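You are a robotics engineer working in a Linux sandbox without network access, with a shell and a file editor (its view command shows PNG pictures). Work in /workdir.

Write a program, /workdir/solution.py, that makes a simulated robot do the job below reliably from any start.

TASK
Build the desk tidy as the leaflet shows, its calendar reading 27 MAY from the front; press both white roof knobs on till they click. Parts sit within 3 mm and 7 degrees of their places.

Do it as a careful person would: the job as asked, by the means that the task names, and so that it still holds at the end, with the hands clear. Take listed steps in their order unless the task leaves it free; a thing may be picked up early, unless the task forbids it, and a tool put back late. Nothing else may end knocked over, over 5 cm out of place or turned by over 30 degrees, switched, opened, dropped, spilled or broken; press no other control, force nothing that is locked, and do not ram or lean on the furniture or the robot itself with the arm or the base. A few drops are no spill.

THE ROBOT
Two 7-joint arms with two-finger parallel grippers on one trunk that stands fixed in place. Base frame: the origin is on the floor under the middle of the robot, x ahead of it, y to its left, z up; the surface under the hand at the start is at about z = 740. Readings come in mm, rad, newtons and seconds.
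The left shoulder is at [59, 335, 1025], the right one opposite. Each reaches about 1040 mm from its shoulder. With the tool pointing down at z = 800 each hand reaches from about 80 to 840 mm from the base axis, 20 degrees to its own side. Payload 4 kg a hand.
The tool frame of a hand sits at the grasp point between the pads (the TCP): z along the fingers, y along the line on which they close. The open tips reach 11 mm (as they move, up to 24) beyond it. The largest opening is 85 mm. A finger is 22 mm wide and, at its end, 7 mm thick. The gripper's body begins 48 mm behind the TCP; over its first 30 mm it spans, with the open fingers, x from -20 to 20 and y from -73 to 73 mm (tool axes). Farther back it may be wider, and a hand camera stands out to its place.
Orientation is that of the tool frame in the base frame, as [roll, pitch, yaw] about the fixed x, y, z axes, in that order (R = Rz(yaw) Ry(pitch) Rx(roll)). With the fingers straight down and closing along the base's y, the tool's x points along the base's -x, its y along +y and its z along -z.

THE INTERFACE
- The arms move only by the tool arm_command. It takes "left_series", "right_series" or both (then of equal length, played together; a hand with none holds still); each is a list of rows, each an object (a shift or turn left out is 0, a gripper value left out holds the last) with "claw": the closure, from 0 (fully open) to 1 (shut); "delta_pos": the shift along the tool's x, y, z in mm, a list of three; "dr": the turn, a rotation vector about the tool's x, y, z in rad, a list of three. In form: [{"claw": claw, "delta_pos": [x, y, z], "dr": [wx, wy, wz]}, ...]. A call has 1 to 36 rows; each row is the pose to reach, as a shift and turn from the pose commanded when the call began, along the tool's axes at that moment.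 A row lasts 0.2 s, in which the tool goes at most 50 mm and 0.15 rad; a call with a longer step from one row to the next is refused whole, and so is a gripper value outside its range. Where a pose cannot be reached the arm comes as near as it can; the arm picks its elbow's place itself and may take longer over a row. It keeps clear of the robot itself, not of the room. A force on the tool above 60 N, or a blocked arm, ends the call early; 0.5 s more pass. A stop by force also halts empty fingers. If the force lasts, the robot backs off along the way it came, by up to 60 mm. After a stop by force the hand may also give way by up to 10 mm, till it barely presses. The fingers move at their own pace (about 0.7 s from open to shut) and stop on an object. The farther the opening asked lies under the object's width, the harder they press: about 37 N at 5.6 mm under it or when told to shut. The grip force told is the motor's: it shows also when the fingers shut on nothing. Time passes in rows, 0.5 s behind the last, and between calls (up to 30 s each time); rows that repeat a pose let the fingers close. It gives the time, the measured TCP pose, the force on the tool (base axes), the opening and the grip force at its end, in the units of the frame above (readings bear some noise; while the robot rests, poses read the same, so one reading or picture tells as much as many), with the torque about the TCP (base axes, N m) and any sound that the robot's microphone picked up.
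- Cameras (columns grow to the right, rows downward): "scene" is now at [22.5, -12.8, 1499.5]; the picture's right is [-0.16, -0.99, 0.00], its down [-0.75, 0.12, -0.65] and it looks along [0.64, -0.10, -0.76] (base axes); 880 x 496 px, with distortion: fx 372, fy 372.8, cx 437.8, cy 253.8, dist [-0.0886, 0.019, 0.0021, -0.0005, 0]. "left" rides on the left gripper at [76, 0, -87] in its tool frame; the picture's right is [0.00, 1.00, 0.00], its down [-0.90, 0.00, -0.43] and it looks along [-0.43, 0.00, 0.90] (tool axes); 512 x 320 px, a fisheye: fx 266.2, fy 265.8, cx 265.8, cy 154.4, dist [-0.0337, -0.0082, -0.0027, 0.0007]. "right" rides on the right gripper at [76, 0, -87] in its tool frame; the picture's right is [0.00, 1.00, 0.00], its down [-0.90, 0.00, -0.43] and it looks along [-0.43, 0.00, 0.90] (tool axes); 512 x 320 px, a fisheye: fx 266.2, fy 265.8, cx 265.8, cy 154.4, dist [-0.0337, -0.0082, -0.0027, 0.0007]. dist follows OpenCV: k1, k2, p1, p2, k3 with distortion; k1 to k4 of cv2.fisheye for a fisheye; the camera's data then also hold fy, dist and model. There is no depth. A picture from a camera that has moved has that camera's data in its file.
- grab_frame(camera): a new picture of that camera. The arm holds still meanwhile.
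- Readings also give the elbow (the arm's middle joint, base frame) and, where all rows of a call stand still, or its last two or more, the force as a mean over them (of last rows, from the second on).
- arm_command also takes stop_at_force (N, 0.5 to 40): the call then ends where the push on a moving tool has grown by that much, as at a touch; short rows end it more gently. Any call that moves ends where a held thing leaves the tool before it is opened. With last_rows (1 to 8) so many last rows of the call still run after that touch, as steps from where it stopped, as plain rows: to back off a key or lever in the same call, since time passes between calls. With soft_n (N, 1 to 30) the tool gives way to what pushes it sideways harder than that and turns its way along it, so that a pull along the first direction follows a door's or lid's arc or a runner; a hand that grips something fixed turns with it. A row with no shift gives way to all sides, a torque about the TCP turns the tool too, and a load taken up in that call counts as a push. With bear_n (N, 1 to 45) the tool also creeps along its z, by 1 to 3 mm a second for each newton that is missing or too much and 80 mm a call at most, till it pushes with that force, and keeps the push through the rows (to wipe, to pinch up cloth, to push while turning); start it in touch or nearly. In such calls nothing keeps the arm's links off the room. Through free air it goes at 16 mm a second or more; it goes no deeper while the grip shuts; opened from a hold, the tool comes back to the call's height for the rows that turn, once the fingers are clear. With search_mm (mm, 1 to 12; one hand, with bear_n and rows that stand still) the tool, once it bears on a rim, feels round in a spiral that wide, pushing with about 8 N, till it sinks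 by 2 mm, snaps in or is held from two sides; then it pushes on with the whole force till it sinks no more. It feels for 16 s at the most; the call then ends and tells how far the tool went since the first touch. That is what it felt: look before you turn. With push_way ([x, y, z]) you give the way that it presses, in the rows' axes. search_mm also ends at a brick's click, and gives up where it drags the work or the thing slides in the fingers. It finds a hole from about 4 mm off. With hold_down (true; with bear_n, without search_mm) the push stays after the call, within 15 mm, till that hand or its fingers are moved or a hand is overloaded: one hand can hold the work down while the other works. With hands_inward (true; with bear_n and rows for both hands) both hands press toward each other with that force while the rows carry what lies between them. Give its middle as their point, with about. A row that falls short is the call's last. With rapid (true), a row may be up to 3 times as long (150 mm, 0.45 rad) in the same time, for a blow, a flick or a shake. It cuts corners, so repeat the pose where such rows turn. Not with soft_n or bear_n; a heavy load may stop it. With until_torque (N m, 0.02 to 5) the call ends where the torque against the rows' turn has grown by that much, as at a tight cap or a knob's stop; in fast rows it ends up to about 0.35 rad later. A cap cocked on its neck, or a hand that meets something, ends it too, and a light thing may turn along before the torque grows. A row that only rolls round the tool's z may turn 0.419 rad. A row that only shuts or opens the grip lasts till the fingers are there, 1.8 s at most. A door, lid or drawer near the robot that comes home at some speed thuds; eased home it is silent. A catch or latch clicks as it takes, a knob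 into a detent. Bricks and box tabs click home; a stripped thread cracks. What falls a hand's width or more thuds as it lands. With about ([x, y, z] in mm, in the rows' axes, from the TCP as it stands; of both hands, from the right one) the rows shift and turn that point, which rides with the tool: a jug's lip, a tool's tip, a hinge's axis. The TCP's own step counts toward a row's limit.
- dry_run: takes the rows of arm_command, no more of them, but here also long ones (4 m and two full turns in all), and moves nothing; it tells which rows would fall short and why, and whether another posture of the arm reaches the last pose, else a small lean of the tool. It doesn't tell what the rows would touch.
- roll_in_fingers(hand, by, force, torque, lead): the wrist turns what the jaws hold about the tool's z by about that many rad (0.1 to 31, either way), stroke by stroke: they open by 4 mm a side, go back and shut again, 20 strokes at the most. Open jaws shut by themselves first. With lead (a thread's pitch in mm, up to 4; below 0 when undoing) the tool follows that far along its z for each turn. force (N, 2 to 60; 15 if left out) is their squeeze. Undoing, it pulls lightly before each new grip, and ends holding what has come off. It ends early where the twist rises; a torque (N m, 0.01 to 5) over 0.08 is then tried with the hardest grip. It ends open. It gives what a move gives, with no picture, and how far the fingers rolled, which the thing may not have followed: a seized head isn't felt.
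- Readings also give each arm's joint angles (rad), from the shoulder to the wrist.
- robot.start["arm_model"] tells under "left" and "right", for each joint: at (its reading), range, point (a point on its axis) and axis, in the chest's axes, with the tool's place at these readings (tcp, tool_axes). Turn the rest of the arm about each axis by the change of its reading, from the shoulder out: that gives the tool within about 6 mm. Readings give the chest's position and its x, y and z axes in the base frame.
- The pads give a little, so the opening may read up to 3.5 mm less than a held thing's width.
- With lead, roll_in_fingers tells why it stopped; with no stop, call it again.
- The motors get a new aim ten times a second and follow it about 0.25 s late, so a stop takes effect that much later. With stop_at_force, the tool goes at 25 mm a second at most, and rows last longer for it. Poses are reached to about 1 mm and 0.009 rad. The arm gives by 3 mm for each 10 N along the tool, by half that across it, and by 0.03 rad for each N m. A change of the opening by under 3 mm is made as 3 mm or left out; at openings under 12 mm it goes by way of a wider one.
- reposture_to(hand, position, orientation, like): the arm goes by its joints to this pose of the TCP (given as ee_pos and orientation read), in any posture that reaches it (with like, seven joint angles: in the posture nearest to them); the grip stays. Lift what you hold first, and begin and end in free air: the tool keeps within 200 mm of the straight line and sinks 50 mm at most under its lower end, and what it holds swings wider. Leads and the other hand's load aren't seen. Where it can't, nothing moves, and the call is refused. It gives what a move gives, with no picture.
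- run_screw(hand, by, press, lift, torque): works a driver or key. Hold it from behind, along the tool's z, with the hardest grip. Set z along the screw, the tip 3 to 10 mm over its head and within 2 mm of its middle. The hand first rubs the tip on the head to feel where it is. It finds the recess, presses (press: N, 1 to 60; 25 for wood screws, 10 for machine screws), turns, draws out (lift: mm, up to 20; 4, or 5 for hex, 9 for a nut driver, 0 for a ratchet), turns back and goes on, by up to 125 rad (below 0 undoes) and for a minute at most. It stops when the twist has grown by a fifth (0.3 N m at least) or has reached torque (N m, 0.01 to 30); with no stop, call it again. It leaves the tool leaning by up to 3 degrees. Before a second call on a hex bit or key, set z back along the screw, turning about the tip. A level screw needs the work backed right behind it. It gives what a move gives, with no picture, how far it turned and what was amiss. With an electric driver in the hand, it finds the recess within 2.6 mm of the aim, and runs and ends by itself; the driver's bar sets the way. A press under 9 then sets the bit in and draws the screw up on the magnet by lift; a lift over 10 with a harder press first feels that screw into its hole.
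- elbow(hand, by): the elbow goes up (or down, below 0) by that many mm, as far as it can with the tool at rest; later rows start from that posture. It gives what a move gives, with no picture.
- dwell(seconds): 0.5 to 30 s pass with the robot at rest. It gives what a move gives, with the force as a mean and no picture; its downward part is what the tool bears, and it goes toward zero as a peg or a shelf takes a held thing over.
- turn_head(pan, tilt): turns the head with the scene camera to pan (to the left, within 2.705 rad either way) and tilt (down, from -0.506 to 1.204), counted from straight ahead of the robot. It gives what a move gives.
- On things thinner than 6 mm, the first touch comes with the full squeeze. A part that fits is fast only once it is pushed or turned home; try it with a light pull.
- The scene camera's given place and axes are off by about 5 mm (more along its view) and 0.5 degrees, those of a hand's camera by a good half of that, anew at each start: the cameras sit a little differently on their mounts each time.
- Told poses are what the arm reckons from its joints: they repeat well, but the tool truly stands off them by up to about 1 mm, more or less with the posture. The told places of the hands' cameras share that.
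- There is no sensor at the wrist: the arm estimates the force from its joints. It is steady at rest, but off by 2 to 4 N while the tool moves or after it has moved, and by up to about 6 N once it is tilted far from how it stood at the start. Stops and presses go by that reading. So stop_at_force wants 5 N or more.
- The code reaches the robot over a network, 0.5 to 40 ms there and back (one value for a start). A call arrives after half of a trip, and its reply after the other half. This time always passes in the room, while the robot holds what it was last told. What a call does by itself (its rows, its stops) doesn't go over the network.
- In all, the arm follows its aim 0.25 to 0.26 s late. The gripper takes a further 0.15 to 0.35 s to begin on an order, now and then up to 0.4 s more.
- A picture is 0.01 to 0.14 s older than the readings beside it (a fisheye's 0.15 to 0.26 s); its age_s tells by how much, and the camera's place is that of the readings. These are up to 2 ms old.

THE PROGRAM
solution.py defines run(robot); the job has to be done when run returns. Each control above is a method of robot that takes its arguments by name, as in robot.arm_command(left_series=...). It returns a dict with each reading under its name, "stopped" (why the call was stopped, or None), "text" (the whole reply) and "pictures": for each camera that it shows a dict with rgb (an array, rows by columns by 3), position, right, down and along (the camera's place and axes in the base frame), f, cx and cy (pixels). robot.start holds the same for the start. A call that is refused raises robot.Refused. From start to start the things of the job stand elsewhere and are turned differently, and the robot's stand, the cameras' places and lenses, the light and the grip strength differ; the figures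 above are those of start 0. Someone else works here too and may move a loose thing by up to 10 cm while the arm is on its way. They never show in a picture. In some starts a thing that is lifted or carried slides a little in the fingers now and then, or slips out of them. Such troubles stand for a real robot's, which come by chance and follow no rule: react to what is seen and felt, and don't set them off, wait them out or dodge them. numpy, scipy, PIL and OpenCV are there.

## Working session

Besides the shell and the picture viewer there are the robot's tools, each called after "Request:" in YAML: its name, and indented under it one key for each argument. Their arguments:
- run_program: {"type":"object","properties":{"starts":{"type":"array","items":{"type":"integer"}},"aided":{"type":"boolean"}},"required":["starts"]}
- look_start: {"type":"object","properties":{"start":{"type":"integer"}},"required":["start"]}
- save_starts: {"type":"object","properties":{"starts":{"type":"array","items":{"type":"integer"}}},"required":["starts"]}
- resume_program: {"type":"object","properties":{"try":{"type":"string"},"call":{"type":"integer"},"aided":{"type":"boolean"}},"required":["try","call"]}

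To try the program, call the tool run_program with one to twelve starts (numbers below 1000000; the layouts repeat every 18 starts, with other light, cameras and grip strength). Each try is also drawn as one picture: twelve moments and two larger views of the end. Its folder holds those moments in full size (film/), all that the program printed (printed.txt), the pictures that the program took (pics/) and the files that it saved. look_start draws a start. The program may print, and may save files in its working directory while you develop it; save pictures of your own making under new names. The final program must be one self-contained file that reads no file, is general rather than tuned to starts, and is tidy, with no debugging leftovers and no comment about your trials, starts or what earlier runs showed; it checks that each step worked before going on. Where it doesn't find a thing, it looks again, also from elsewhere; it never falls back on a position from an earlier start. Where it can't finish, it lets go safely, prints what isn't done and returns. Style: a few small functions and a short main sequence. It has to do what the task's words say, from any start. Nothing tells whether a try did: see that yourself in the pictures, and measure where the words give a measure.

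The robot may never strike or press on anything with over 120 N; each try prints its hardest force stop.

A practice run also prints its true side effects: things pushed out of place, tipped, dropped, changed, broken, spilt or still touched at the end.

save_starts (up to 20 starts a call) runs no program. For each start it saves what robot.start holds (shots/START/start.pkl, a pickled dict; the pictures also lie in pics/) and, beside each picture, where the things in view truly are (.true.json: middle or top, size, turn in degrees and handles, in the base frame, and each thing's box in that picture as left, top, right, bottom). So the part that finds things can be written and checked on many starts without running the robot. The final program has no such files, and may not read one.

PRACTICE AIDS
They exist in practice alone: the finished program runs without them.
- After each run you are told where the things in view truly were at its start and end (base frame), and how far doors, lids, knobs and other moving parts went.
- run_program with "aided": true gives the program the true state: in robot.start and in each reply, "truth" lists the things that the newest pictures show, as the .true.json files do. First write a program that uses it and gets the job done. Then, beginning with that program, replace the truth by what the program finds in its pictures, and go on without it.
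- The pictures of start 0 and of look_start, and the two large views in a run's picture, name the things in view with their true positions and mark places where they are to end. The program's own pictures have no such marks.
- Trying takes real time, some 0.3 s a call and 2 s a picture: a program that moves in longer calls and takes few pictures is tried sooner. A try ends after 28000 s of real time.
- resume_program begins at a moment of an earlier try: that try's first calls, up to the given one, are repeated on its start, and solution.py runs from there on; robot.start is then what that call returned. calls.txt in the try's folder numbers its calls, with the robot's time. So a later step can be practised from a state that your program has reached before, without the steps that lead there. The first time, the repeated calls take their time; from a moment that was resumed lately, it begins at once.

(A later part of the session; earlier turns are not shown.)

```bash
cd /workdir/dev; cat src/70_job.py
```

```text
# ---------------------------------------------------------------- handling

# The shifts by which a part that meets a rim is tried again, and the opening at which the fingers roll a knob.
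FEELERS = [(0, 0)] * 2 + [(r * np.cos(a), r * np.sin(a))
                          for r, n in ((0.8, 4), (1.4, 6)) for a in np.arange(n) * 2 * np.pi / n]
RAILS = 6


def hand_room(desk, T, gap):
    """How far the hand has to rise from T to be free of everything, open or shut."""
    return max(desk.headroom(gripper(width), T, gap=gap) for width in (0, 40, OPEN))


def take_hold(arm, start, T, opening, width):
    """Comes in from start to round a part and shuts the fingers; tells whether they hold something that wide."""
    arm.move(start, start, width=opening)
    if arm.move(T, step=5, stop_at_force=10):
        arm.grip(0)
        NOTE("grip", width, arm.width)
        if max(width - 4, 1) < arm.width < width + 2:
            return True
    NOTE("missed", arm.stop, arm.T[2, 3] - T[2, 3])
    arm.grip(opening)
    arm.move(start)
    return False


def attach(arm, part, grip, T):
    """Notes that a part is in the hand, which was sent to T for this grip; the pads have squared it up."""
    miss = twist(inv(arm.T) @ T) * [1, 0, 1, 0, 1, 0]
    part.parent, part.local = arm, pose(miss[:3], miss[3:]) @ inv(grip.T)
    arm.held, arm.span = part, grip.width


def swing_round(desk, part):
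    """Turns the roof on its rails between the open fingers, so that a hand that leans far out can grip it."""
    options, level = [], pose([*part.middle[:2], part.middle[2] - 3], Z * heading(part.T))
    for arm, way, grip in itertools.product(desk.arms, (DEG, -DEG), grips(1.7 * Z, Y, OPEN, (25, 35, 45))):
        tools = np.array([turned(level, a * way) @ grip.T for a in range(32, 81, 8)])
        options.append((sweep_cost(desk, arm, tools, OPEN, part) + 5 * grip.cost, arm, way, tools))
    cost, arm, way, tools = min(options, key=lambda o: o[0])
    if cost < np.inf:
        NOTE("swing", arm.name, cost, way / DEG, np.degrees(np.arccos(-tools[0][2, 2])))
        desk.travel(arm, raised(tools[0], 45), OPEN)
        if arm.move(tools[0], step=5, stop_at_force=10) and arm.move(*tools, step=5, stop_at_force=12):
            part.T = turned(part.T, 38 * way)
        NOTE("swung", arm.stop, arm.force)
        arm.move(raised(arm.aim, 45))
    return cost < np.inf


def draw_out(desk, part):
    """Moves a part to where it has more room and is nearer: pushed from behind, or else drawn under a finger tip."""
    part.tried["touch"] += 1
    manners = (False, True) if part.tried["touch"] % 3 else (True, False)
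    for on_top, shift in itertools.product(manners, slides(desk, part)[:12]):
        for arm, T in touches(desk, part, -Z if on_top else unit(shift), shift):
            NOTE("draw", part.name, arm.name, on_top, shift, np.degrees(np.arccos(-T[2, 2])))
            desk.travel(arm, arm.lifted(T, T[2, 3] + hand_room(desk, T, 10)), 0)
            if arm.move(T, step=5, stop_at_force=10):
                if on_top:
                    arm.drag(shift)
                else:
                    arm.move(pose(shift) @ T, step=5, stop_at_force=12)
                part.T = pose((arm.T - T)[:3, 3] * [1, 1, 0]) @ part.T
            NOTE("drawn", (arm.T - T)[:3, 3], arm.force, arm.stop)
            arm.move(raised(arm.aim, hand_room(desk, arm.aim, 10)), step=10)
            return


def pick_up(desk, part, views):
    """Looks once more at a part that was found in the views, grips it and lifts it; gives the planned step."""
    step = plan(desk, part)
    if not step:
        if not (is_nearly_in(desk, part) or part.shape is ROOF and swing_round(desk, part)):
            draw_out(desk, part)
        raise Mishap("there is no way to grip it as it lies")
    arm, T, before = step.arm, step.take @ step.grip.T, part.T
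    desk.travel(arm, arm.lifted(T, T[2, 3] + hand_room(desk, T, 15)), OPEN)
    seen = settle(desk, [desk.look(arm), *views], part, [part.T])
    if misfit(part.T, before) > 12 or not (seen or part.racked):
        raise Mishap("it is not as it was")
    T, rise = part.T @ inv(before) @ T, desk.lift(part)
    if not take_hold(arm, arm.lifted(T, max(arm.aim[2, 3], T[2, 3])), T, step.opening, step.grip.width):
        raise Mishap("the fingers missed it")
    attach(arm, part, step.grip, T)
    if arm.move(raised(T, 12), step=6):
        arm.move(raised(T, rise), step=20)
    if part.shape is KNOB and part.goes > 1 and arm.width < step.grip.width - 0.15:
        part.askew = True
        raise Mishap("it is gripped by its flats, so it was not on its foot")
    return step


def measure_held(desk, arm, views):
    """Fits the held part's pose in the fingers, which leave it free only along their pads."""
    part, pads = arm.held, aimed(15 * Z, Y, Z)
    views = [view.seen_from(view.hands[desk.arms.index(arm)].T @ pads) for view in views]
    T = inv(pads) @ part.local
    if part.shape is KNOB:
        slid, leeway = [pose(Y * by) @ T for by in (3, -3)], [0.15, 2, 0.3, 0, 0, 0]
    else:
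        starts = [spin(Z, a * DEG) @ T for a in range(-24, 25, 4)]
        slid, leeway = [search(views[0], [Body(part.shape)], starts, 14)[0][1]], [2, 2, 0.3, 0.004, 0.004, 0.04]
    tries = [(T, STILL, 0.1), (T, leeway, 0.05), *((U, leeway, 0) for U in slid)]
    results = [refine(views, part.shape, U, np.eye(4), free) for U, free, _ in tries]
    best = results[np.argmax([result.edges + trust for result, (_, _, trust) in zip(results, tries)])]
    NOTE("held", np.round([r.edges for r in results], 2), best.hue, twist(best.T @ inv(T)) / [1, 1, 1, DEG, DEG, DEG])
    part.local = pads @ best.T


def post_watcher(desk, arm, lowest):
    """Brings the other hand to where it sees the held part from the side, out of the way down to a tool pose."""
    part, watcher = Body(arm.held.shape, arm.held.T), desk.other(arm)
    hands = [Body(gripper(OPEN), T) for T in between(raised(arm.T, 100), lowest, 5)]
    choices = desk.viewpoints(watcher, part, min(170 + part.shape.size.max() / 1.5, 235), keep_off=hands)
    if not any(desk.reaches(watcher, T) for T in itertools.islice(choices, 4)):
        desk.park(watcher)


def side_views(desk, arm):
    """The other hand's view of the tidy, if it is watching, brought into line with what this hand has measured."""
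    watcher, tidy = desk.other(arm), desk.tidy()
    if watcher.aim is watcher.rest:
        return []
    view = desk.look(watcher)
    view.camera = copy.copy(watcher.camera)
    fit([view], tidy, {view.camera: [1.5] * 3 + [0.004] * 3}, desk.things(*tidy))
    return [view]


def hand_over(desk, part, step):
    """Passes the held part to the other hand; gives that hand's step."""
    giver, (taker, grip, opening) = step.arm, step.then[:3]
    desk.travel(giver, step.leave @ inv(part.local))
    post_watcher(desk, giver, giver.aim)
    views = [desk.look(taker), desk.look(giver)]
    measure_held(desk, giver, views)
    desk.travel(taker, part.T @ grip.T @ pose(-Z * BACK_OFF), OPEN)
    measure_held(desk, giver, [desk.look(taker), desk.look(giver)])
    T = part.T @ grip.T
    if not take_hold(taker, T @ pose(-Z * BACK_OFF), T, opening, grip.width):
        raise Mishap("the other hand missed it")
    giver.release()
    attach(taker, part, grip, T)
    giver.grip(min(step.grip.width + 16, OPEN))
    giver.move(giver.aim @ pose(-Z * BACK_OFF), step=15)
    return step.then


def let_go(desk, arm, width):
    """Opens the fingers and takes the hand up and away."""
    arm.move(arm.T)
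    arm.release()
    arm.grip(min(width, OPEN))
    arm.move(raised(arm.aim, hand_room(desk, arm.aim, 12)), step=15)


def lay_down(desk, arm, place):
    """Lays the held part on the table."""
    part = arm.held
    desk.travel(arm, raised(place @ inv(part.local), desk.headroom(part.shape, place) + 20))
    measure_held(desk, arm, [desk.look(arm)])
    T = place @ inv(part.local)
    if arm.move(raised(T, 10), step=5, stop_at_force=10):
        arm.feel(raised(T, -0.5), force=7)
    let_go(desk, arm, arm.span + 16)
    part.T = raised(place, TABLE_TOP - put(place, part.shape.frame)[:, 2].min())


def lift_clear(desk, arm):
    """Raises the hand straight up till it and its load are free."""
    rise = max(desk.headroom(body.shape, body.T) for body in arm.bodies(arm.T))
    arm.move(raised(arm.aim, rise), step=5, stop_at_force=20)


def put_away(desk, arm):
    """Lays a held part that cannot be set in on a free spot, as flat as the grip allows."""
    part, options = arm.held, []
    lift_clear(desk, arm)
    middle = part.local @ pose(part.shape.middle)
    eighths = range(0, 360, 45)
    for at, *angles in itertools.product(free_spots(desk, part), eighths, range(125, 181, 11), eighths):
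        T = pose(turn=Rotation.from_euler("ZYZ", angles, True).as_matrix())
        T = pose(at - (T @ middle)[:3, 3]) @ T
        rise = TABLE_TOP + 1 - min(put(body.T, body.shape.hull)[:, 2].min() for body in arm.bodies(T))
        options.append((rise / 3 + arm.strain(raised(T, rise)) + arm.strain(raised(T, rise + 80)), raised(T, rise)))
    lay_down(desk, arm, min(options, key=lambda o: o[0])[1] @ part.local)


def lower(desk, arm, part, aside):
    """Lifts the held part off any rim, levels it, and leads it down its way, a little aside, till it touches."""
    goal, end = desk.goal(part) @ pose([*aside, 0]), part.way[-1]
    now, foot = inv(goal) @ part.T, part.shape.corners[::2]
    rise = 2.5 + np.ptp(put(now, foot)[:, 2]) * (part.shape is not KNOB)
    way = [W for W in part.way if W[2, 3] < now[2, 3] + rise] or [end]
    over = pose([*way[0][:2, 3], now[2, 3] + rise], way[0][:3, :3])
    arm.move(raised(arm.aim, rise), goal @ over @ inv(part.local), step=5)
    arm.feel(*(goal @ W @ inv(part.local) for W in [*way, raised(end, 0 if end[2, 3] else -2)]))
    NOTE("lower", tuple(aside), height_over(desk, part), arm.force, arm.stop)


def height_over(desk, part):
    """How far a part is above the end of its way."""
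    return (inv(desk.goal(part)) @ part.T)[2, 3] - part.way[-1][2, 3]


def is_down(desk, part):
    return height_over(desk, part) < (4.5 if part.shape is KNOB else 3.2)


def measure_both(desk, arm, views):
    """Measures the tidy and the held part, with a new picture from each hand."""
    views.append(desk.look(arm))
    measure_tidy(desk, views[-3:])
    measure_held(desk, arm, side_views(desk, arm) + views[-1:])


def line_up(desk, arm, part):
    """Brings the held part to just over its place; gives the views taken on the way."""
    def over(height):
        return raised(desk.goal(part) @ part.way[0] @ inv(part.local), height)

    mouth = desk.headroom(part.shape, desk.goal(part) @ part.way[0], gap=3.5)
    desk.travel(arm, over(mouth + 32))
    views = desk.stereo(arm)
    check_tidy(desk, views)
    arm.move(over(mouth + 32), over(mouth + 14), step=15)
    if part.shape is not KNOB:
        post_watcher(desk, arm, over(0))
    for _ in range(3):
        measure_both(desk, arm, views)
        if misfit(arm.T, over(mouth + 14)) < 4:
            break
        arm.move(over(mouth + 14), step=5)
    return views


def set_in(desk, arm, part):
    """Sets the held part in its place. Where it meets a rim, it is measured again and tried a little to the side."""
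    def has_swung():
        return apart(hold, part.local)[1] > 15 * DEG

    views = line_up(desk, arm, part)
    hold = part.local
    for aside in FEELERS:
        lower(desk, arm, part, aside)
        if not is_down(desk, part):
            measure_both(desk, arm, views)
        if is_down(desk, part) or has_swung():
            break
    if not is_down(desk, part):
        part.askew = part.shape is KNOB
        (put_away if part.askew or has_swung() else lift_clear)(desk, arm)
        raise Mishap("it does not go in")
    if part.shape is KNOB:
        arm.press(34)
        NOTE("pressed", (inv(desk.goal(part)) @ part.T)[:3, 3], arm.force, arm.stop)
    let_go(desk, arm, let_go_width(arm.span))
    part.T = desk.goal(part) @ pose(part.way[-1][:3, 3] * [1, 1, 0])


def poke_from(desk, frame, at):
    """Brings a hand, shut and upright, over a point in a frame; gives the arm and the pose with the tips there."""
    options = [(arm, frame @ aimed(at + Z * tip_reach(0), -Z, way * Y)) for arm in desk.arms for way in (1, -1)]
    costs = [arm.strain(T) + arm.strain(raised(T, 90)) + arm.detour(T) + 3 * (arm.aim is arm.rest)
             for arm, T in options]
    if min(costs) == np.inf:
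        raise Mishap("it is out of reach")
    arm, T = options[np.argmin(costs)]
    desk.travel(arm, raised(T, hand_room(desk, T, 10)), 0)
    return arm, T


def push_home(desk, part):
    """Pushes a part to the back with the shut fingers."""
    goal = desk.goal(part)
    part.tried["push"] += 1
    short = min(put(inv(goal) @ part.T, part.shape.corners)[:, 1].min() - part.shape.lo[1], 0) - 6
    tips = [0, part.shape.lo[1] - (14.5 if part.shape is DRAWER else 6.7) + short, part.shape.lo[2] + part.push]
    arm, start = poke_from(desk, goal, tips)
    above, end = arm.aim, pose((0.6 - short) * goal[:3, 1]) @ start
    if arm.move(start, step=5, stop_at_force=10):
        arm.feel(end, force=8)
    NOTE("push", (inv(end) @ arm.T)[:3, 3], arm.stop)
    part.T = pose(goal[:3, 1] * min((arm.T - end)[:3, 3] @ goal[:3, 1] + 1, 0)) @ goal
    arm.move(pose(-5 * goal[:3, 1]) @ arm.aim, above, step=15)


def press_home(desk, part, clicks):
    """Presses a knob with the shut fingers, unless it has clicked already; tells whether it is home."""
    if desk.clicks == clicks:
        arm, T = poke_from(desk, desk.goal(part), KNOB.radius * Z)
        above = arm.aim
        arm.move(raised(T, 5), step=5, stop_at_force=10)
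        arm.press(40)
        NOTE("poked", (inv(T) @ arm.T)[:3, 3], arm.force, arm.stop)
        arm.move(above, step=15)
    if desk.clicks == clicks:
        return examine(desk, part)
    part.T = desk.base.T @ part.place
    return sits_well(desk, part)


def strokes(desk, part, hole):
    """Ways to roll a knob onto its foot between the finger tips' inner edges, each (cost, arm, start, end)."""
    height = np.sqrt(KNOB.radius ** 2 - RAILS ** 2 / 4)
    centre = np.r_[part.middle[:2], desk.floor(part.middle) + KNOB.radius]
    for arm, bearing, flip in itertools.product(desk.arms, range(0, 360, 10), (1, -1)):
        ahead, aside = spin(Z, bearing * DEG)[:3, :2].T
        angle = np.pi - np.arctan2(hole @ ahead, hole[2]) - 0.2
        lead = ahead * min(height * angle / 2, 10)
        start = aimed(centre + Z * (height + tip_reach(RAILS) - 3) - lead, -Z, flip * aside)
        end = pose(ahead * (KNOB.radius + height) * angle) @ start
        cost = arm.strain(np.array([start, end, raised(start, 60)])).sum() + arm.detour(start) / 3 + 3 * angle
        if abs(hole @ aside) < 0.15 and cost < np.inf:
            track = [Body(KNOB, pose(centre + ahead * way + Z)) for way in (15, 30)]
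            hands = [Body(gripper(RAILS), T) for T in between(start, end, 4) + [start]]
            if (desk.room(hands, part) > 3 and desk.room(track, part, desk.mat) > 4.5
                    and desk.floor(track[-1].middle) == desk.floor(centre)):
                yield cost, arm, start, end


def on_its_foot(desk, part, views):
    """Tells whether a knob stands with its hole down. If not, it is rolled over, or taken up for want of room.

    One that is known to lie askew, though its hole does not show, is rolled half a turn to bring the hole up.
    """
    hole = hole_in([*views, *views_of(desk, part, 150, 3 * (part.goes > 1))], part.middle)
    if hole[2] < -0.8 and not part.askew:
        return True
    stroke = min(strokes(desk, part, Z if hole[2] < -0.8 else hole), key=lambda stroke: stroke[0], default=None)
    if stroke and part.middle[2] < desk.floor(part.middle) + 12:
        _, arm, start, end = stroke
        desk.travel(arm, raised(start, hand_room(desk, start, 10)), RAILS)
        if arm.move(start, step=3, stop_at_force=15):
            arm.move(end, end, step=3, stop_at_force=15)
        NOTE("rolled", arm.force, arm.stop, arm.width)
        part.T, part.askew = pose(0.53 * (end - start)[:3, 3]) @ part.T, False
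        arm.move(raised(arm.aim, hand_room(desk, arm.aim, 10)), step=5)
    else:
        pick_up(desk, part, views)
    return False


def offset(desk, part):
    """How a part is shifted and turned from its place."""
    place = desk.base.T @ part.place
    part.T = min((part.T @ S for S in part.same), key=lambda T: apart(T, place)[1])
    return twist(inv(place) @ part.T) * ([1, 1, 1.5, 0, 0, 0] if part.shape is KNOB else 1)


def is_within(desk, part, distance, degrees):
    off = offset(desk, part)
    return np.linalg.norm(off[:3]) < distance and np.linalg.norm(off[3:]) < degrees * DEG


def is_nearly_in(desk, part):
    return is_within(desk, part, 8, 10)


def count_as_set(desk, part):
    """From now on the part moves with the base. Slotted parts are where their slots hold them."""
    off = offset(desk, part) * ([1, 1, 0, 0, 0, 1] if part.on or part.shape.size[:2].min() > 12 else 0)
    part.parent, part.seat = desk.base, part.place @ pose(off[:3], off[3:])
    part.local = part.seat


def level_out(desk, part, views):
    """Takes a half hidden part to rest level near its place, if the views bear that out better."""
    level, others = Body(part.shape, desk.goal(part)), desk.things(part)
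    edges = share(fit(views, [level], {level: [0.1, 0.1, 0.01, 1e-4, 1e-4, 0.003]}, others))
    NOTE("level", edges, twist(inv(desk.base.T @ part.place) @ level.T) / [1, 1, 1, DEG, DEG, DEG])
    if edges > max(share(fit(views, [part], {part: STILL}, others, (1.5,))) - 0.1, 0.45):
        part.T = level.T


def sits_well(desk, part, views=()):
    """Whether a part, as measured in the views, is in its place and needs no more pushing; if so it counts as set."""
    if part.push and is_nearly_in(desk, part) and not is_within(desk, part, 2.6, 5):
        level_out(desk, part, views)
    if is_within(desk, part, 2.6, 5) and not (part.push and part.tried["push"] < 3 and stands_out(desk, part)):
        count_as_set(desk, part)
    return part.placed


def stands_out(desk, part):
    """Whether a part only wants pushing home: a knob down its peg, another part to the back."""
    x, y, z, *turn = offset(desk, part)
    if part.shape is KNOB:
        return np.hypot(x, y) < 4 and abs(z) < 8
    return part.push and -45 < y < -1.5 and np.all(np.abs([x, z, *turn]) < [4, 2.5, 0.08, 0.08, 0.3])


def examine(desk, part):
    """Measures the tidy, and in it a part that was just let go; tells whether that was seen sitting well."""
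    arm = min(desk.arms, key=lambda arm: np.linalg.norm((arm.T[:3, 3] - part.middle)[:2]))
    above = arm.lifted(arm.aim, arm.aim[2, 3] + hand_room(desk, arm.aim, 25))
    arm.move(above, above, width=OPEN)
    views = desk.stereo(arm) if desk.other(arm).aim is desk.other(arm).rest else [desk.look(arm)]
    before = desk.base.T
    follow_tidy(desk, views)
    views += side_views(desk, arm)
    part.T = desk.base.T @ inv(before) @ part.T
    leeway = [1.5, 1.5, 1.5, *[1e-4 if part.shape is KNOB else 0.02] * 3]
    edges = share(fit(views, [part], {part: leeway}, desk.things(part)))
    if part.prints:
        read_prints(desk, views, part)
    NOTE("SITS", part.name, edges, offset(desk, part) / [1, 1, 1, DEG, DEG, DEG])
    return edges > 0.45 and sits_well(desk, part, views)


def deliver(desk, part, step):
    """Does with the held part what the step says; tells whether it has been set in."""
    if step.then:
        step = hand_over(desk, part, step)
    if not step.final:
        return lay_down(desk, step.arm, step.leave)
    part.local = part.local @ inv(step.leave) @ desk.goal(part)
    for last in (False, False, True):
        try:
            set_in(desk, step.arm, part)
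            return True
        except Mishap as why:
            if last or not step.arm.held:
                raise
            print(f"{part.name}: {why}; trying again")


def attempt(desk, part):
    """Has one go at a part from wherever it is; tells whether it then sits in its place."""
    for arm in desk.arms:
        if arm.held:
            put_away(desk, arm)
    part.goes += 1
    views, clicks = find(desk, part), desk.clicks
    if is_within(desk, part, 45, 20):
        follow_tidy(desk, views)
    if part.shape is not KNOB and sits_well(desk, part, views):
        return True
    if part.shape is KNOB and not on_its_foot(desk, part, views):
        return False
    if not stands_out(desk, part) and not deliver(desk, part, pick_up(desk, part, views)):
        return False
    if part.shape is KNOB:
        return press_home(desk, part, clicks)
    if part.push and (stands_out(desk, part) or part.way[-1][1, 3] < -2):
        push_home(desk, part)
    return examine(desk, part)


def persist(desk, name, action, goes):
    """Repeats an action till it tells of success."""
    for _ in range(goes):
        try:
            if action():
                return True
        except (Mishap, desk.robot.Refused) as why:
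            NOTE("MISHAP", why)
            print(f"{name}: {why}")
    return False


def install(desk, part):
    if not persist(desk, part.name, lambda: attempt(desk, part), 30 if part.shape is KNOB else 12):
        if part.local is None or part.parent or not is_nearly_in(desk, part):
            raise Trouble(f"the {part.name} would not go in its place")
        print(f"Not done: the {part.name} is a little off its place")
        count_as_set(desk, part)


def bring_round(desk):
    """Slides the tidy by its back wall toward where it faces the robot; tells whether that is all there is to do."""
    wall, route, options = desk.parts["back wall"], np.array(drag_route(desk)), []
    for arm, grip in itertools.product(desk.arms, wall.holds) if len(route) > 5 else ():
        tools = route @ wall.place @ grip.T
        smooth = np.abs(np.diff(arm.posture(tools), axis=0)).max(1) < 0.7
        tools = tools[:np.argmin(np.r_[smooth, False]) + 1]
        cost = arm.strain(tools).mean() + arm.strain(raised(tools[[0, -1]], 50)).sum() + grip.cost
        if cost < np.inf and desk.room([Body(gripper(22), T) for T in tools[::3]], *desk.tidy()) > 3:
            options.append((cost + 3 * (arm.aim is arm.rest) - 2 * len(tools), arm, grip, tools))
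    if not options:
        return True
    cost, arm, grip, tools = min(options, key=lambda o: o[0])
    NOTE("dragging", arm.name, len(tools), len(route), cost)
    desk.travel(arm, raised(tools[0], 40))
    if take_hold(arm, arm.aim, tools[0], 26, grip.width):
        arm.move(*tools, step=10)
        desk.base.T = route[np.argmin([misfit(T, arm.T) for T in tools])]
        arm.grip(26)
        arm.move(raised(arm.aim, 40))
    above = raised(arm.aim, hand_room(desk, arm.aim, 25))
    arm.move(above, above, width=OPEN)
    check_tidy(desk, desk.stereo(arm))


def build(desk):
    for part in desk.parts.values():
        if not part.placed:
            install(desk, part)
            if part.shape is BACK_WALL:
                persist(desk, "base", lambda: bring_round(desk), 5)


def withdraw(desk):
    """Lays down whatever is still held, and takes both hands out of the way."""
    def clear(arm):
        if arm.held:
            put_away(desk, arm)
        desk.park(arm)
        return True

    for arm in sorted(desk.arms, key=lambda arm: arm.held is not None):
        persist(desk, f"{arm.name} arm", lambda: clear(arm), 4)


def take_stock(desk):
    """Finds the kit with the head's camera, and puts that right by what the hands' cameras see of the base."""
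    survey(desk)
    rough = desk.base.middle
    for arm in desk.arms:
        calibrate(desk, arm)
    correct_survey(desk, (desk.base.middle - rough) * [1, 1, 0])


def run(robot):
    desk = Desk(robot)
    try:
        take_stock(desk)
        build(desk)
    except Exception as why:
        NOTE("CRASH", why)
        print("Stopped:", why)
        print("Not done:", ", ".join(part.name for part in desk.parts.values() if not part.placed))
    withdraw(desk)
```

```bash
cd /workdir/dev; cat src/60_plan.py; cat rp.py
```

```text
# ---------------------------------------------------------------- planning

# The part is taken at one pose and left at another: in its place (final), with the other hand (then), or on the table.
Step = namedtuple("Step", "arm grip opening take leave final then")


def let_go_width(span):
    return min(max(span + 7, 12), OPEN)


def free_spots(desk, part):
    """A roomy spot on the table in front of each arm."""
    spots = np.mgrid[300:760:12, -500:500:12, TABLE_TOP:TABLE_TOP + 1].reshape(3, -1).T
    spare = np.minimum(desk.free_space(part)(spots) - np.linalg.norm(part.shape.size) / 2, 55)
    return [spots[np.argmax(6 * spare - np.linalg.norm(spots[:, :2] - [480, y], axis=1))] for y in (-230, 230)]


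def leeways(part):
    """Poses that the closing fingers may bring a part into, each with its angle to them and a fee.

    A part that leans in its slot is stood upright, or it would jam there. At the edge of the reach
    a loose part may be turned a little, and the back wall leant in its stand.
    """
    if part.racked:
        foot = Z * (part.shape.lo[2] + 4)
        leans = (0, 3, -3, 6, -6) if part.shape is BACK_WALL else (0,)
        upright = pose(put(part.T, foot), Z * heading(part.T))
        return [(upright @ spin(X, a * DEG) @ pose(-foot), a, a * a / 5) for a in leans]
    angles = (0,) if part.shape is ROOF else (0, 15, -15, 30, -30)
    return [(turned(part.T, a * DEG, part.shape.middle), a, abs(a) / 3) for a in angles]


class Planner:
    """Ways to bring a part to its place.

    Its poses are where it lies, where it goes, and where it can be laid down; each option is an arm with a grip.
    The costs of taking and leaving it at each pose with each option are tabled, and struck out as they prove unfit.
    """

    def __init__(self, desk, part):
        self.desk, self.part, self.checked = desk, part, {}
        starts, slack, fees = zip(*leeways(part))
        goals, self.spots = [desk.goal(part) @ S for S in part.same], free_spots(desk, part)
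        stages = [pose(at, Z * a * DEG) @ rest
                  for at, a, rest in itertools.product(self.spots, range(0, 360, 45), part.shape.rests)]
        self.poses, self.options = np.array([*starts, *goals, *stages]), list(itertools.product(desk.arms, part.grips))
        kinds = np.repeat([0, 1, 2], [len(starts), len(goals), len(stages)])
        self.is_start, self.is_goal = kinds == 0, kinds == 1
        self.slack = np.r_[slack, np.zeros(len(kinds) - len(slack))]

        costs = self.costs(fees)
        lowest = np.stack([(self.poses[:, 2, :3] @ put(grip.T, gripper(round(grip.width)).hull).T).min(1)
                           for grip in part.grips] * 2, 1) + self.poses[:, 2, 3:] - TABLE_TOP
        self.drop = np.maximum(1.5 - lowest, 0) * ~self.is_goal[:, None]
        is_hold = np.tile(np.arange(len(part.grips)) < len(part.holds), 2)
        self.take = np.where(~self.is_goal[:, None] & (self.drop < 1.2), costs, np.inf)
        self.leave = np.where(np.where(self.is_goal[:, None], is_hold, ~self.is_start[:, None] & (self.drop < 8)),
                              costs + self.drop / 2, np.inf)

    def costs(self, fees):
        """How awkward each option is at each pose; those that have been tried cost more."""
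        desk, part = self.desk, self.part
        tools = self.poses[:, None] @ np.array([grip.T for grip in part.grips])
        slant = np.arccos(np.clip(-tools[..., 2, 2], -1, 1))
        upright = slant < 1.15
        costs, lift = np.full((len(self.poses), 2, len(part.grips)), np.inf), max(desk.lift(part), 70)
        for i, arm in enumerate(desk.arms):
            T, start = tools[upright], self.is_start[np.nonzero(upright)[0]]
            costs[:, i][upright] = (arm.strain(T) + arm.strain(raised(T, lift)) + 2 * slant[upright] ** 2
                                    + start * (0.3 * arm.detour(T) + 2 * (arm.aim is arm.rest)))
        costs = costs.reshape(len(self.poses), -1) + [grip.cost for _, grip in self.options]
        costs[self.is_start] += np.c_[list(fees)] + [2 * part.tried[option] + part.tried[arm] / 2
                                                     for option, (arm, _) in enumerate(self.options)]
        return costs

    def opening(self, node, grip):
        angle = abs(self.slack[node]) * DEG
        return min(grip.width / np.cos(angle) + 22 * np.tan(angle) + 16, OPEN)

    def fits(self, grip, width):
        """Whether the hand comes in along its fingers to a grip without touching the part."""
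        hands = [Body(gripper(round(w)), grip.T @ pose(-Z * back))
                 for w, back in ((grip.width + 1, 0), (width, 0), (width, 20))]
        return Body(self.part.shape, np.eye(4)).clearance(hands, 2) > -0.3

    def can_turn(self, node, grip):
        """Whether the closing fingers would swing the part round, and neither jam on it nor pass over it."""
        corners, reach = self.part.shape.corners, tip_reach(self.opening(node, grip) - 16)
        tips = put(self.poses[node] @ grip.T, [[-11, 0, reach], [11, 0, reach]])
        deep = tips[:, 2].max() < put(self.poses[node], corners)[:, 2].max() - 3.5
        skew = grip.width * np.tan(abs(self.slack[node]) * DEG)
        return (deep or grip.width < 15) and skew < 0.4 * np.ptp(corners @ grip.T[:3, 0])

    def can_take(self, node, option):
        arm, grip = self.options[option]
        T, width = self.poses[node] @ grip.T, self.opening(node, grip)
        hands = [Body(gripper(round(width)), raised(T, rise)) for rise in (0, 12, 25, 50)]
        lying = Body(self.part.shape, self.part.T if self.is_start[node] else self.poses[node])
        return ((not self.slack[node] or self.can_turn(node, grip)) and self.fits(grip, width)
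                and lying.clearance(hands, 2) > 0.2 and self.desk.room(hands, self.part, enough=2) > 0.2
                and not self.desk.crowds(arm, T))

    def can_leave(self, node, option):
        (arm, grip), goal = self.options[option], self.desk.goal(self.part)
        T = raised(self.poses[node] @ grip.T, self.drop[node, option])
        way = [goal @ W @ inv(goal) @ T for W in self.part.way] if self.is_goal[node] else [T]
        hands = [Body(gripper(round(grip.width)), T) for T in way]
        hands.append(Body(gripper(round(let_go_width(grip.width))), way[-1]))
        return (arm.strain(np.array([*way, raised(way[-1], 120 * self.is_goal[node])])).max() < np.inf
                and self.desk.room(hands, self.part, enough=2) > 0.2 and not self.desk.crowds(arm, T))

    def holds_up(self, table, node, option):
        """Checks an entry of take or leave, and strikes it out if it is unfit."""
        key = table is self.take, node, option
        if key not in self.checked:
            self.checked[key] = (self.can_take if table is self.take else self.can_leave)(node, option)
            table[node, option] += 0 if self.checked[key] else np.inf
        return self.checked[key]

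    def step(self, a, option, b):
        arm, grip = self.options[option]
        self.part.tried.update([option, arm])
        NOTE("plan", self.part.name, arm.name, "slack", self.slack[a], "w", grip.width, "final", self.is_goal[b], "tilts", np.degrees(np.arccos(-np.array([(self.poses[n] @ grip.T)[2, 2] for n in (a, b)]).clip(-1, 1))).round())
        return Step(arm, grip, self.opening(a, grip), self.poses[a], raised(self.poses[b], self.drop[b, option]),
                    self.is_goal[b], None)

    def by_table(self, picks, unfinished=np.inf):
        """The first step of the best way with so many picks at most; at a cost, the way may end on the table."""
        for _ in range(3000):
            values = [np.where(self.is_goal, 0, unfinished)]
            for _ in range(picks):
                onward = (self.leave + values[-1][:, None]).min(0)
                best = (self.take + onward).min(1) + 12
                values.append(np.minimum(best, values[0]))
            node, steps = np.argmin(best[self.is_start]), []
            if best[node] == np.inf:
                return None
            for value in values[-2::-1]:
                option = np.argmin(self.take[node] + (self.leave + value[:, None]).min(0))
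                steps.append((node, option, np.argmin(self.leave[:, option] + value)))
                node = steps[-1][2]
                if value[node] == values[0][node]:
                    break
            if all([self.holds_up(self.take, a, o) & self.holds_up(self.leave, b, o) for a, o, b in steps]):
                return self.step(*steps[0])

    def can_pass(self, first, second):
        """Whether one hand can take the part from the other without their touching."""
        giving, taking = ([Body(gripper(round(min(grip.width + more, OPEN))), grip.T @ pose(-Z * back))
                           for more, back in ((0, 0), (16, 0), (16, 25))] for grip in (first, second))
        return (all(hand.clearance(taking[:2], 6) >= 6 for hand in giving) and giving[0].clearance(taking[2:], 6) >= 6
                and self.fits(second, min(second.width + 16, OPEN)))

    def can_meet(self, T, *options):
        """Whether both arms have room to hold the part at a pose in the air."""
        limbs = [arm.limbs(np.nan_to_num(arm.posture(T @ grip.T))) for arm, grip in options]
        return (self.desk.room([limbs[0][2], limbs[1][2]], self.part) > 20
                and all(link.clearance(limbs[1 - k], 30) >= 30 for k in (0, 1) for link in limbs[k][:2]))

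    def by_hand(self):
        """The best way to take the part with one hand and pass it to the other, which sets it in."""
        def strain(arm, grip):
            tools = airs @ grip.T
            return arm.strain(tools) + arm.strain(tools @ pose(-Z * BACK_OFF)) + 3 * tools[:, 2, 2]

        angles = list(itertools.product(range(0, 360, 30), range(0, 181, 45), range(0, 360, 45)))
        airs = np.array([pose(at + 170 * Z, R) @ pose(-self.part.shape.middle)
                         for at in self.spots for R in Rotation.from_euler("ZYZ", angles, True).as_matrix()])
        takes, leaves = self.take[self.is_start], np.where(self.is_goal[:, None], self.leave, np.inf)
        firsts, seconds = (np.flatnonzero(table.min(0) < np.inf) for table in (takes, leaves))
        strains = {o: strain(*self.options[o]) for o in {*firsts, *seconds}}
        pairs = sorted((takes[:, o].min() + leaves[:, p].min() + (strains[o] + strains[p]).min(), o, p)
                       for o, p in itertools.product(firsts, seconds) if self.options[o][0] is not self.options[p][0]
                       and self.options[o][1].T[:3, 2] @ self.options[p][1].T[:3, 2] < 0.4)
        for cost, o, p in pairs:
            a, b, total = takes[:, o].argmin(), leaves[:, p].argmin(), strains[o] + strains[p]
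            if (cost < np.inf and self.holds_up(self.take, a, o) and self.holds_up(self.leave, b, p)
                    and self.can_pass(self.options[o][1], self.options[p][1])):
                for i in np.argsort(total)[:12]:
                    if total[i] < np.inf and self.can_meet(airs[i], self.options[o], self.options[p]):
                        NOTE("handover", cost, airs[i][:3, 3])
                        then = self.step(b, p, b)._replace(take=airs[i])
                        return self.step(a, o, a)._replace(leave=airs[i], then=then)


def plan(desk, part):
    """The first step of the handiest way to bring a part to its place, if there is one."""
    ways = Planner(desk, part)
    return ways.by_table(2) or ways.by_hand() or ways.by_table(4, 100)


def sweep_cost(desk, arm, tools, width, *without):
    """How awkward it is to come down to some tool poses, pass through them and rise; infinite if it cannot be done."""
    cost = arm.strain(tools).max() + arm.strain(raised(tools[[0, -1]], 45)).sum() + arm.detour(tools[0])
    smooth = cost < np.inf and np.abs(np.diff(arm.posture(tools), axis=0)).max() < 0.5
    return cost if smooth and desk.room([Body(gripper(width), T) for T in tools], *without, enough=3) > 2 else np.inf


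def slides(desk, part):
    """Shifts that give a part room or bring it nearer, best first. What it rests on is not in their way."""
    def gap(shift, bodies):
        return Body(part.shape, pose(shift) @ part.T).clearance(bodies, 35)

    around = [*desk.things(part), desk.walls]
    fences = [body for body in around if gap(-4 * Z, [body]) > min(gap(4 * Z, [body]) - 3, 0)]
    least, found = min(gap(2 * Z, fences) - 1, 3), []
    for angle, length in itertools.product(range(0, 360, 20), (30, 60, 90)):
        shift = put(spin(Z, angle * DEG), length * X)
        end = part.middle + shift
        if ((np.abs(put(inv(desk.table.T), end)) < TABLE.hi - 50)[:2].all()
                and all(gap(2 * Z + k * shift, fences) > least for k in np.linspace(0, 1, length // 7))):
            room = gap(2 * Z + shift, [body for body in around if body is not desk.mat])
            found.append((np.hypot(end[0] - 480, abs(end[1]) - 230) / 3 - room, shift))
    return [shift for _, shift in sorted(found, key=lambda f: f[0])]


def touches(desk, part, way, shift):
    """Ways to meet a part with the shut fingers from a direction and then shift it, each (arm, first tool pose)."""
    def is_clear(T):
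        return part.clearance([Body(gripper(0), raised(T, rise)) for rise in (0, 15, 40)], 4) > 3

    random, tips = np.random.default_rng(part.tried["touch"]), gripper(0).hull
    tools = np.tile(pose([*part.middle[:2], put(part.T, part.shape.hull)[:, 2].min() + 4]), (400, 1, 1))
    angles = random.uniform([0, 122, 0], [360, 180, 360], (400, 3))
    tools[:, :3, :3] = Rotation.from_euler("ZYZ", angles, True).as_matrix()
    tools[:, :3, 3] -= np.einsum("nij,nj->ni", tools[:, :3, :3], tips[(tools[:, 2, :3] @ tips.T).argmin(1)])
    costs = np.array([arm.strain(pose(-40 * way) @ tools) + arm.strain(raised(tools, 45)) + 0.3 * arm.detour(tools)
                      + random.uniform(0, 3, 400) + 3 * tools[:, 2, 2] for arm in desk.arms])
    for i, k in zip(*np.unravel_index(np.argsort(costs, None)[:25], costs.shape)):
        T = next(filter(is_clear, (pose(-way * back) @ tools[k] for back in itertools.count(0, 3))))
        path = np.array([raised(T, 30), T, *between(T, pose(shift) @ T, 6)])
        if sweep_cost(desk, desk.arms[i], path, 0, part) < np.inf:
            yield desk.arms[i], T


def drag_route(desk):
    """Poses that slide and turn the tidy, round the loose parts, till it faces the robot within easy reach."""
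    cell, turn = 12, 10 * DEG
    here = np.r_[desk.base.T[:2, 3], heading(desk.base.T)]
    grid = here + np.moveaxis(np.mgrid[-26:27, -26:27, 0:36], 0, -1) * [cell, cell, turn]
    rim = np.array([x + 1j * y for x in np.linspace(-130, 130, 27) for y in np.linspace(-46, 46, 10)
                    if abs(x) == 130 or abs(y) == 46])
    rim = rim * np.exp(1j * grid[..., 2:]) + (grid @ [1, 1j, 0])[..., None]
    gaps = desk.free_space(*desk.tidy())(np.stack([rim.real, rim.imag], -1)).min(-1)
    toll = 0.2 + 300 * np.exp(-gaps / 5)
    off = np.hypot(grid[..., 0] - 480, grid[..., 1] - 10) / cell
    askew = np.abs(np.angle(np.exp(1j * (grid[..., 2] + np.pi / 2)))) / turn
    value = ending = 0.5 * off ** 2 + 6 * askew ** 2 + 6 * toll
    moves = np.moveaxis(np.mgrid[-1:2, -1:2, -1:2], 0, -1)
    lengths = np.linalg.norm(moves * [1, 1, 1.5], axis=-1)
    for _ in range(120):
        value = np.minimum(value, toll + ndimage.grey_erosion(value, structure=-lengths, mode="wrap"))
        value[[0, -1]], value[:, [0, -1]] = 1e9, 1e9
    path, moves, lengths = [np.array([26, 26, 0])], moves.reshape(-1, 3), np.where(lengths, lengths, np.inf).ravel()
    while value[tuple(path[-1] % value.shape)] < ending[tuple(path[-1] % value.shape)] and len(path) < 120:
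        path.append(path[-1] + moves[np.argmin(value[tuple(((path[-1] + moves) % value.shape).T)] + lengths)])
    NOTE("drag", len(path), "gaps", [int(gaps[tuple(p % value.shape)]) for p in path[::3]], grid[tuple(path[-1] % value.shape)] / [1, 1, DEG])
    path = ndimage.uniform_filter1d(np.array([path[0], *path, path[-1]], float) - path[0], 3, 0, mode="nearest")
    return [pose([x, y, desk.base.T[2, 3]], Z * a) for x, y, a in here + path * [cell, cell, turn]]


# replay of a recorded run: rp(run, start, upto) -> module, locals of the innermost frames
import sys, pickle, importlib.util, glob, cv2, numpy as np, io, types, os
sys.path.insert(0,'/workdir/dev')
np.set_printoptions(precision=2,suppress=True,linewidth=200)
class Refused(Exception): pass
class Stop(BaseException): pass
def folder(r,k): return f'/workdir/runs/{r:03d}_start{k}'
def load(r,k): return pickle.load(open(folder(r,k)+'/rec.pkl','rb'))
def dec(rep):
    if isinstance(rep,str): return rep
    rep=dict(rep); rep['pictures']={n:dict(p,rgb=cv2.imdecode(np.frombuffer(p['rgb'],np.uint8),1)) for n,p in rep.get('pictures',{}).items()}; return rep
class Replay:
    Refused=Refused
    def __init__(s,r,k,upto):
        s.start,s.rec=load(r,k); s.i=0; s.upto=upto
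    def __getattr__(s,name):
        def call(**kw):
            if s.i>=s.upto or s.i>=len(s.rec):
                f=sys._getframe(1); s.frames={}
                while f: s.frames.setdefault(f.f_code.co_name,dict(f.f_locals)); f=f.f_back
                s.next=(name,kw); raise Stop
            n,k0,rep=s.rec[s.i]; s.i+=1
            assert n==name,(s.i,n,name)
            if isinstance(rep,str): raise Refused(rep)
            return dec(rep)
        return call
def rp(r,k,upto=1e9,own=True,verbose=False):
    spec=importlib.util.spec_from_file_location('runsol',folder(r,k)+'/solution.py' if own else '/workdir/solution.py'); m=importlib.util.module_from_spec(spec); sys.modules['runsol']=m; spec.loader.exec_module(m)
    R=Replay(r,k,upto)
    m.NOTE=lambda *w: print(R.i,*map(m._fmt,w)) if verbose else None
    try: m._run(R)
    except Stop: pass
    return m,R
def module(path,name='runsol'):
    spec=importlib.util.spec_from_file_location(name,path); m=importlib.util.module_from_spec(spec); sys.modules[name]=m; spec.loader.exec_module(m); return m
def at(r,k,name,upto=1e9,own=True,verbose=False):
    """the desk as it was when that part's turn came"""
    m=module(folder(r,k)+'/solution.py' if own else '/workdir/solution.py'); R=Replay(r,k,upto)
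    states,old=pickle.load(open(folder(r,k)+'/states.pkl','rb')); n,state=states[name]
    last=[c[2] for c in R.rec[:n] if not isinstance(c[2],str) and 'left_ee_pos' in c[2]][-1]
    fake=types.SimpleNamespace(dwell=lambda seconds:last)
    d=m._restore(fake,state,old[1] if old else R.start); d.robot=R; R.i=n
    for a in d.arms: a.robot=R
    m.NOTE=lambda *w: print(R.i,*map(m._fmt,w)) if verbose else None
    return m,R,d
def go(m,d,name):
    try: m._install(d,d.parts[name])
    except Stop: pass
    except m.Trouble as e: print('Trouble',e)
def pic(r,k,i,rec={}):
    if (r,k) not in rec: rec[r,k]=load(r,k)[1]
    return list(dec(rec[r,k][i][2])['pictures'].values())[0]
def calls(r,k,a,b,thing='zzz'):
    for i,(n,kw,rep) in list(enumerate(load(r,k)[1]))[a:b]:
        if isinstance(rep,str): print(i,n,'REFUSED',rep,kw); continue
        h=kw.get('hand') or kw.get('camera') or ([x[:-7] for x in kw if x.endswith('_series')] or [''])[0]
        s=''
        if h in('left','right') and h+'_ee_pos' in rep: s='%s %s w%.1f F%s'%(np.array(rep[h+'_ee_pos']),np.degrees(rep[h+'_orientation']).round(1),rep[h+'_grip_width'],np.array(rep[h+'_contact_force']))
        print(i,n,h,len(kw.get(h+'_series',[])) or '',s,(rep.get('stopped') or '')[:14],*[(t['centre'],t['yaw'],t.get('tilt')) for t in rep.get('truth',[]) if thing in t['name']],rep.get('time_s',''))
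if __name__=='__main__':
    calls(*map(int,sys.argv[1:5]),*sys.argv[5:])
```

```bash
cd /workdir/dev; python rp.py 31 519 128 150; grep -n "" ../runs/031_start519/log.txt | sed -n 60,110p | cut -c1-200
```

```text
128 reposture_to left  [579.5 346.6 906.4] [167.4  13.4 -42.3] w76.0 F[-0.7 -1.2 -1.1]  291.2
129 reposture_to left  [484.9 301.1 960.2] [144.8  29.9  16.1] w76.0 F[-2.5 -0.3 -2.7]  294.0
130 reposture_to left  [485.3 300.6 916.7] [144.7  29.9  15.9] w76.0 F[-2.8  0.   0.7]  295.0
131 reposture_to right  [407.8 230.1 996.3] [ 179.9   36.2 -140.1] w85.2 F[ 4.4 -0.9 -0.5]  301.3
132 dwell     302.3
133 grab_frame right    
134 dwell     303.4
135 grab_frame left    
136 reposture_to right  [ 414.2  278.5 1001.4] [152.3  16.9 133.9] w85.2 F[ 2.9 -2.5  0.1]  308.3
137 dwell     309.3
138 grab_frame right    
139 dwell     310.4
140 grab_frame left    
141 arm_command right 2 [ 414.5  278.1 1001.8] [151.8  16.5 133.5] w21.6 F[ 3.7 -1.1  0.5]  311.6
142 arm_command right 15 [450.4 287.5 942.3] [151.8  16.6 133.5] w21.6 F[ 1.7 -0.1  1.1]  315.1
143 arm_command right 1 [450.4 287.5 942.5] [151.8  16.6 133.5] w6.0 F[1.7 0.2 1.6]  316.5
144 arm_command left 1 [485.4 300.7 917. ] [144.8  29.8  16. ] w84.8 F[-2.8  0.1 -0.3]  317.4
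145 arm_command left 5 [502.  348.4 966.8] [144.9  29.8  16.1] w84.8 F[-2.8 -0.8 -1.9]  318.9
146 arm_command right 1 [450.4 287.6 942.3] [151.8  16.5 133.5] w6.0 F[1.5 0.5 1.4]  327.0
147 arm_command right 1 [450.4 287.6 942.3] [151.8  16.5 133.5] w6.0 F[1.7 0.5 1.3]  330.4
148 arm_command right 1 [450.4 287.6 942.3] [151.8  16.5 133.5] w6.0 F[1.6 0.5 1.3]  333.8
149 arm_command right 1 [450.4 287.6 942.3] [151.8  16.5 133.5] w6.0 F[1.6 0.1 1.3]  337.1
60:153@347 travel left -34.32 []
61:153@347 MISHAP the left arm has no free way
62:154@350 travel left -34.32 []
63:154@350 MISHAP the left arm has no free way
64:155@354 travel left -34.32 []
65:155@354 MISHAP the left arm has no free way
66:156@357 travel left -34.32 []
67:156@357 MISHAP the left arm has no free way
68:156@357 CRASH the left tall wall would not go in its place Traceback (most recent call last):
69:  File "solution.py", line 2472, in run
70:    build(desk)
71:    ~~~~~^^^^^^
72:  File "solution.py", line 2442, in build
73:    install(desk, part)
74:    ~~~~~~~^^^^^^^^^^^^
75:  File "solution.py", line 2530, in install
76:    _install(desk, part)
77:    ~~~~~~~~^^^^^^^^^^^^
78:  File "solution.py", line 2409, in install
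79:    raise Trouble(f"the {part.name} would not go in its place")
80:<run_path>.Trouble: the left tall wall would not go in its place
81:
82:156@357 travel left -34.32 []
83:156@357 MISHAP the left arm has no free way
84:156@357 travel left -34.32 []
85:156@357 MISHAP the left arm has no free way
86:156@357 travel left -34.32 []
87:156@357 MISHAP the left arm has no free way
88:156@357 travel left -34.32 []
89:156@357 MISHAP the left arm has no free way
90:157@371 travel left -34.32 []
91:157@371 MISHAP the left arm has no free way
92:158@375 travel left -34.32 []
93:158@375 MISHAP the left arm has no free way
94:159@378 travel left -34.32 []
95:159@378 MISHAP the left arm has no free way
96:160@382 travel left -34.32 []
97:160@382 MISHAP the left arm has no free way
98:160@382 END real 580.15
```

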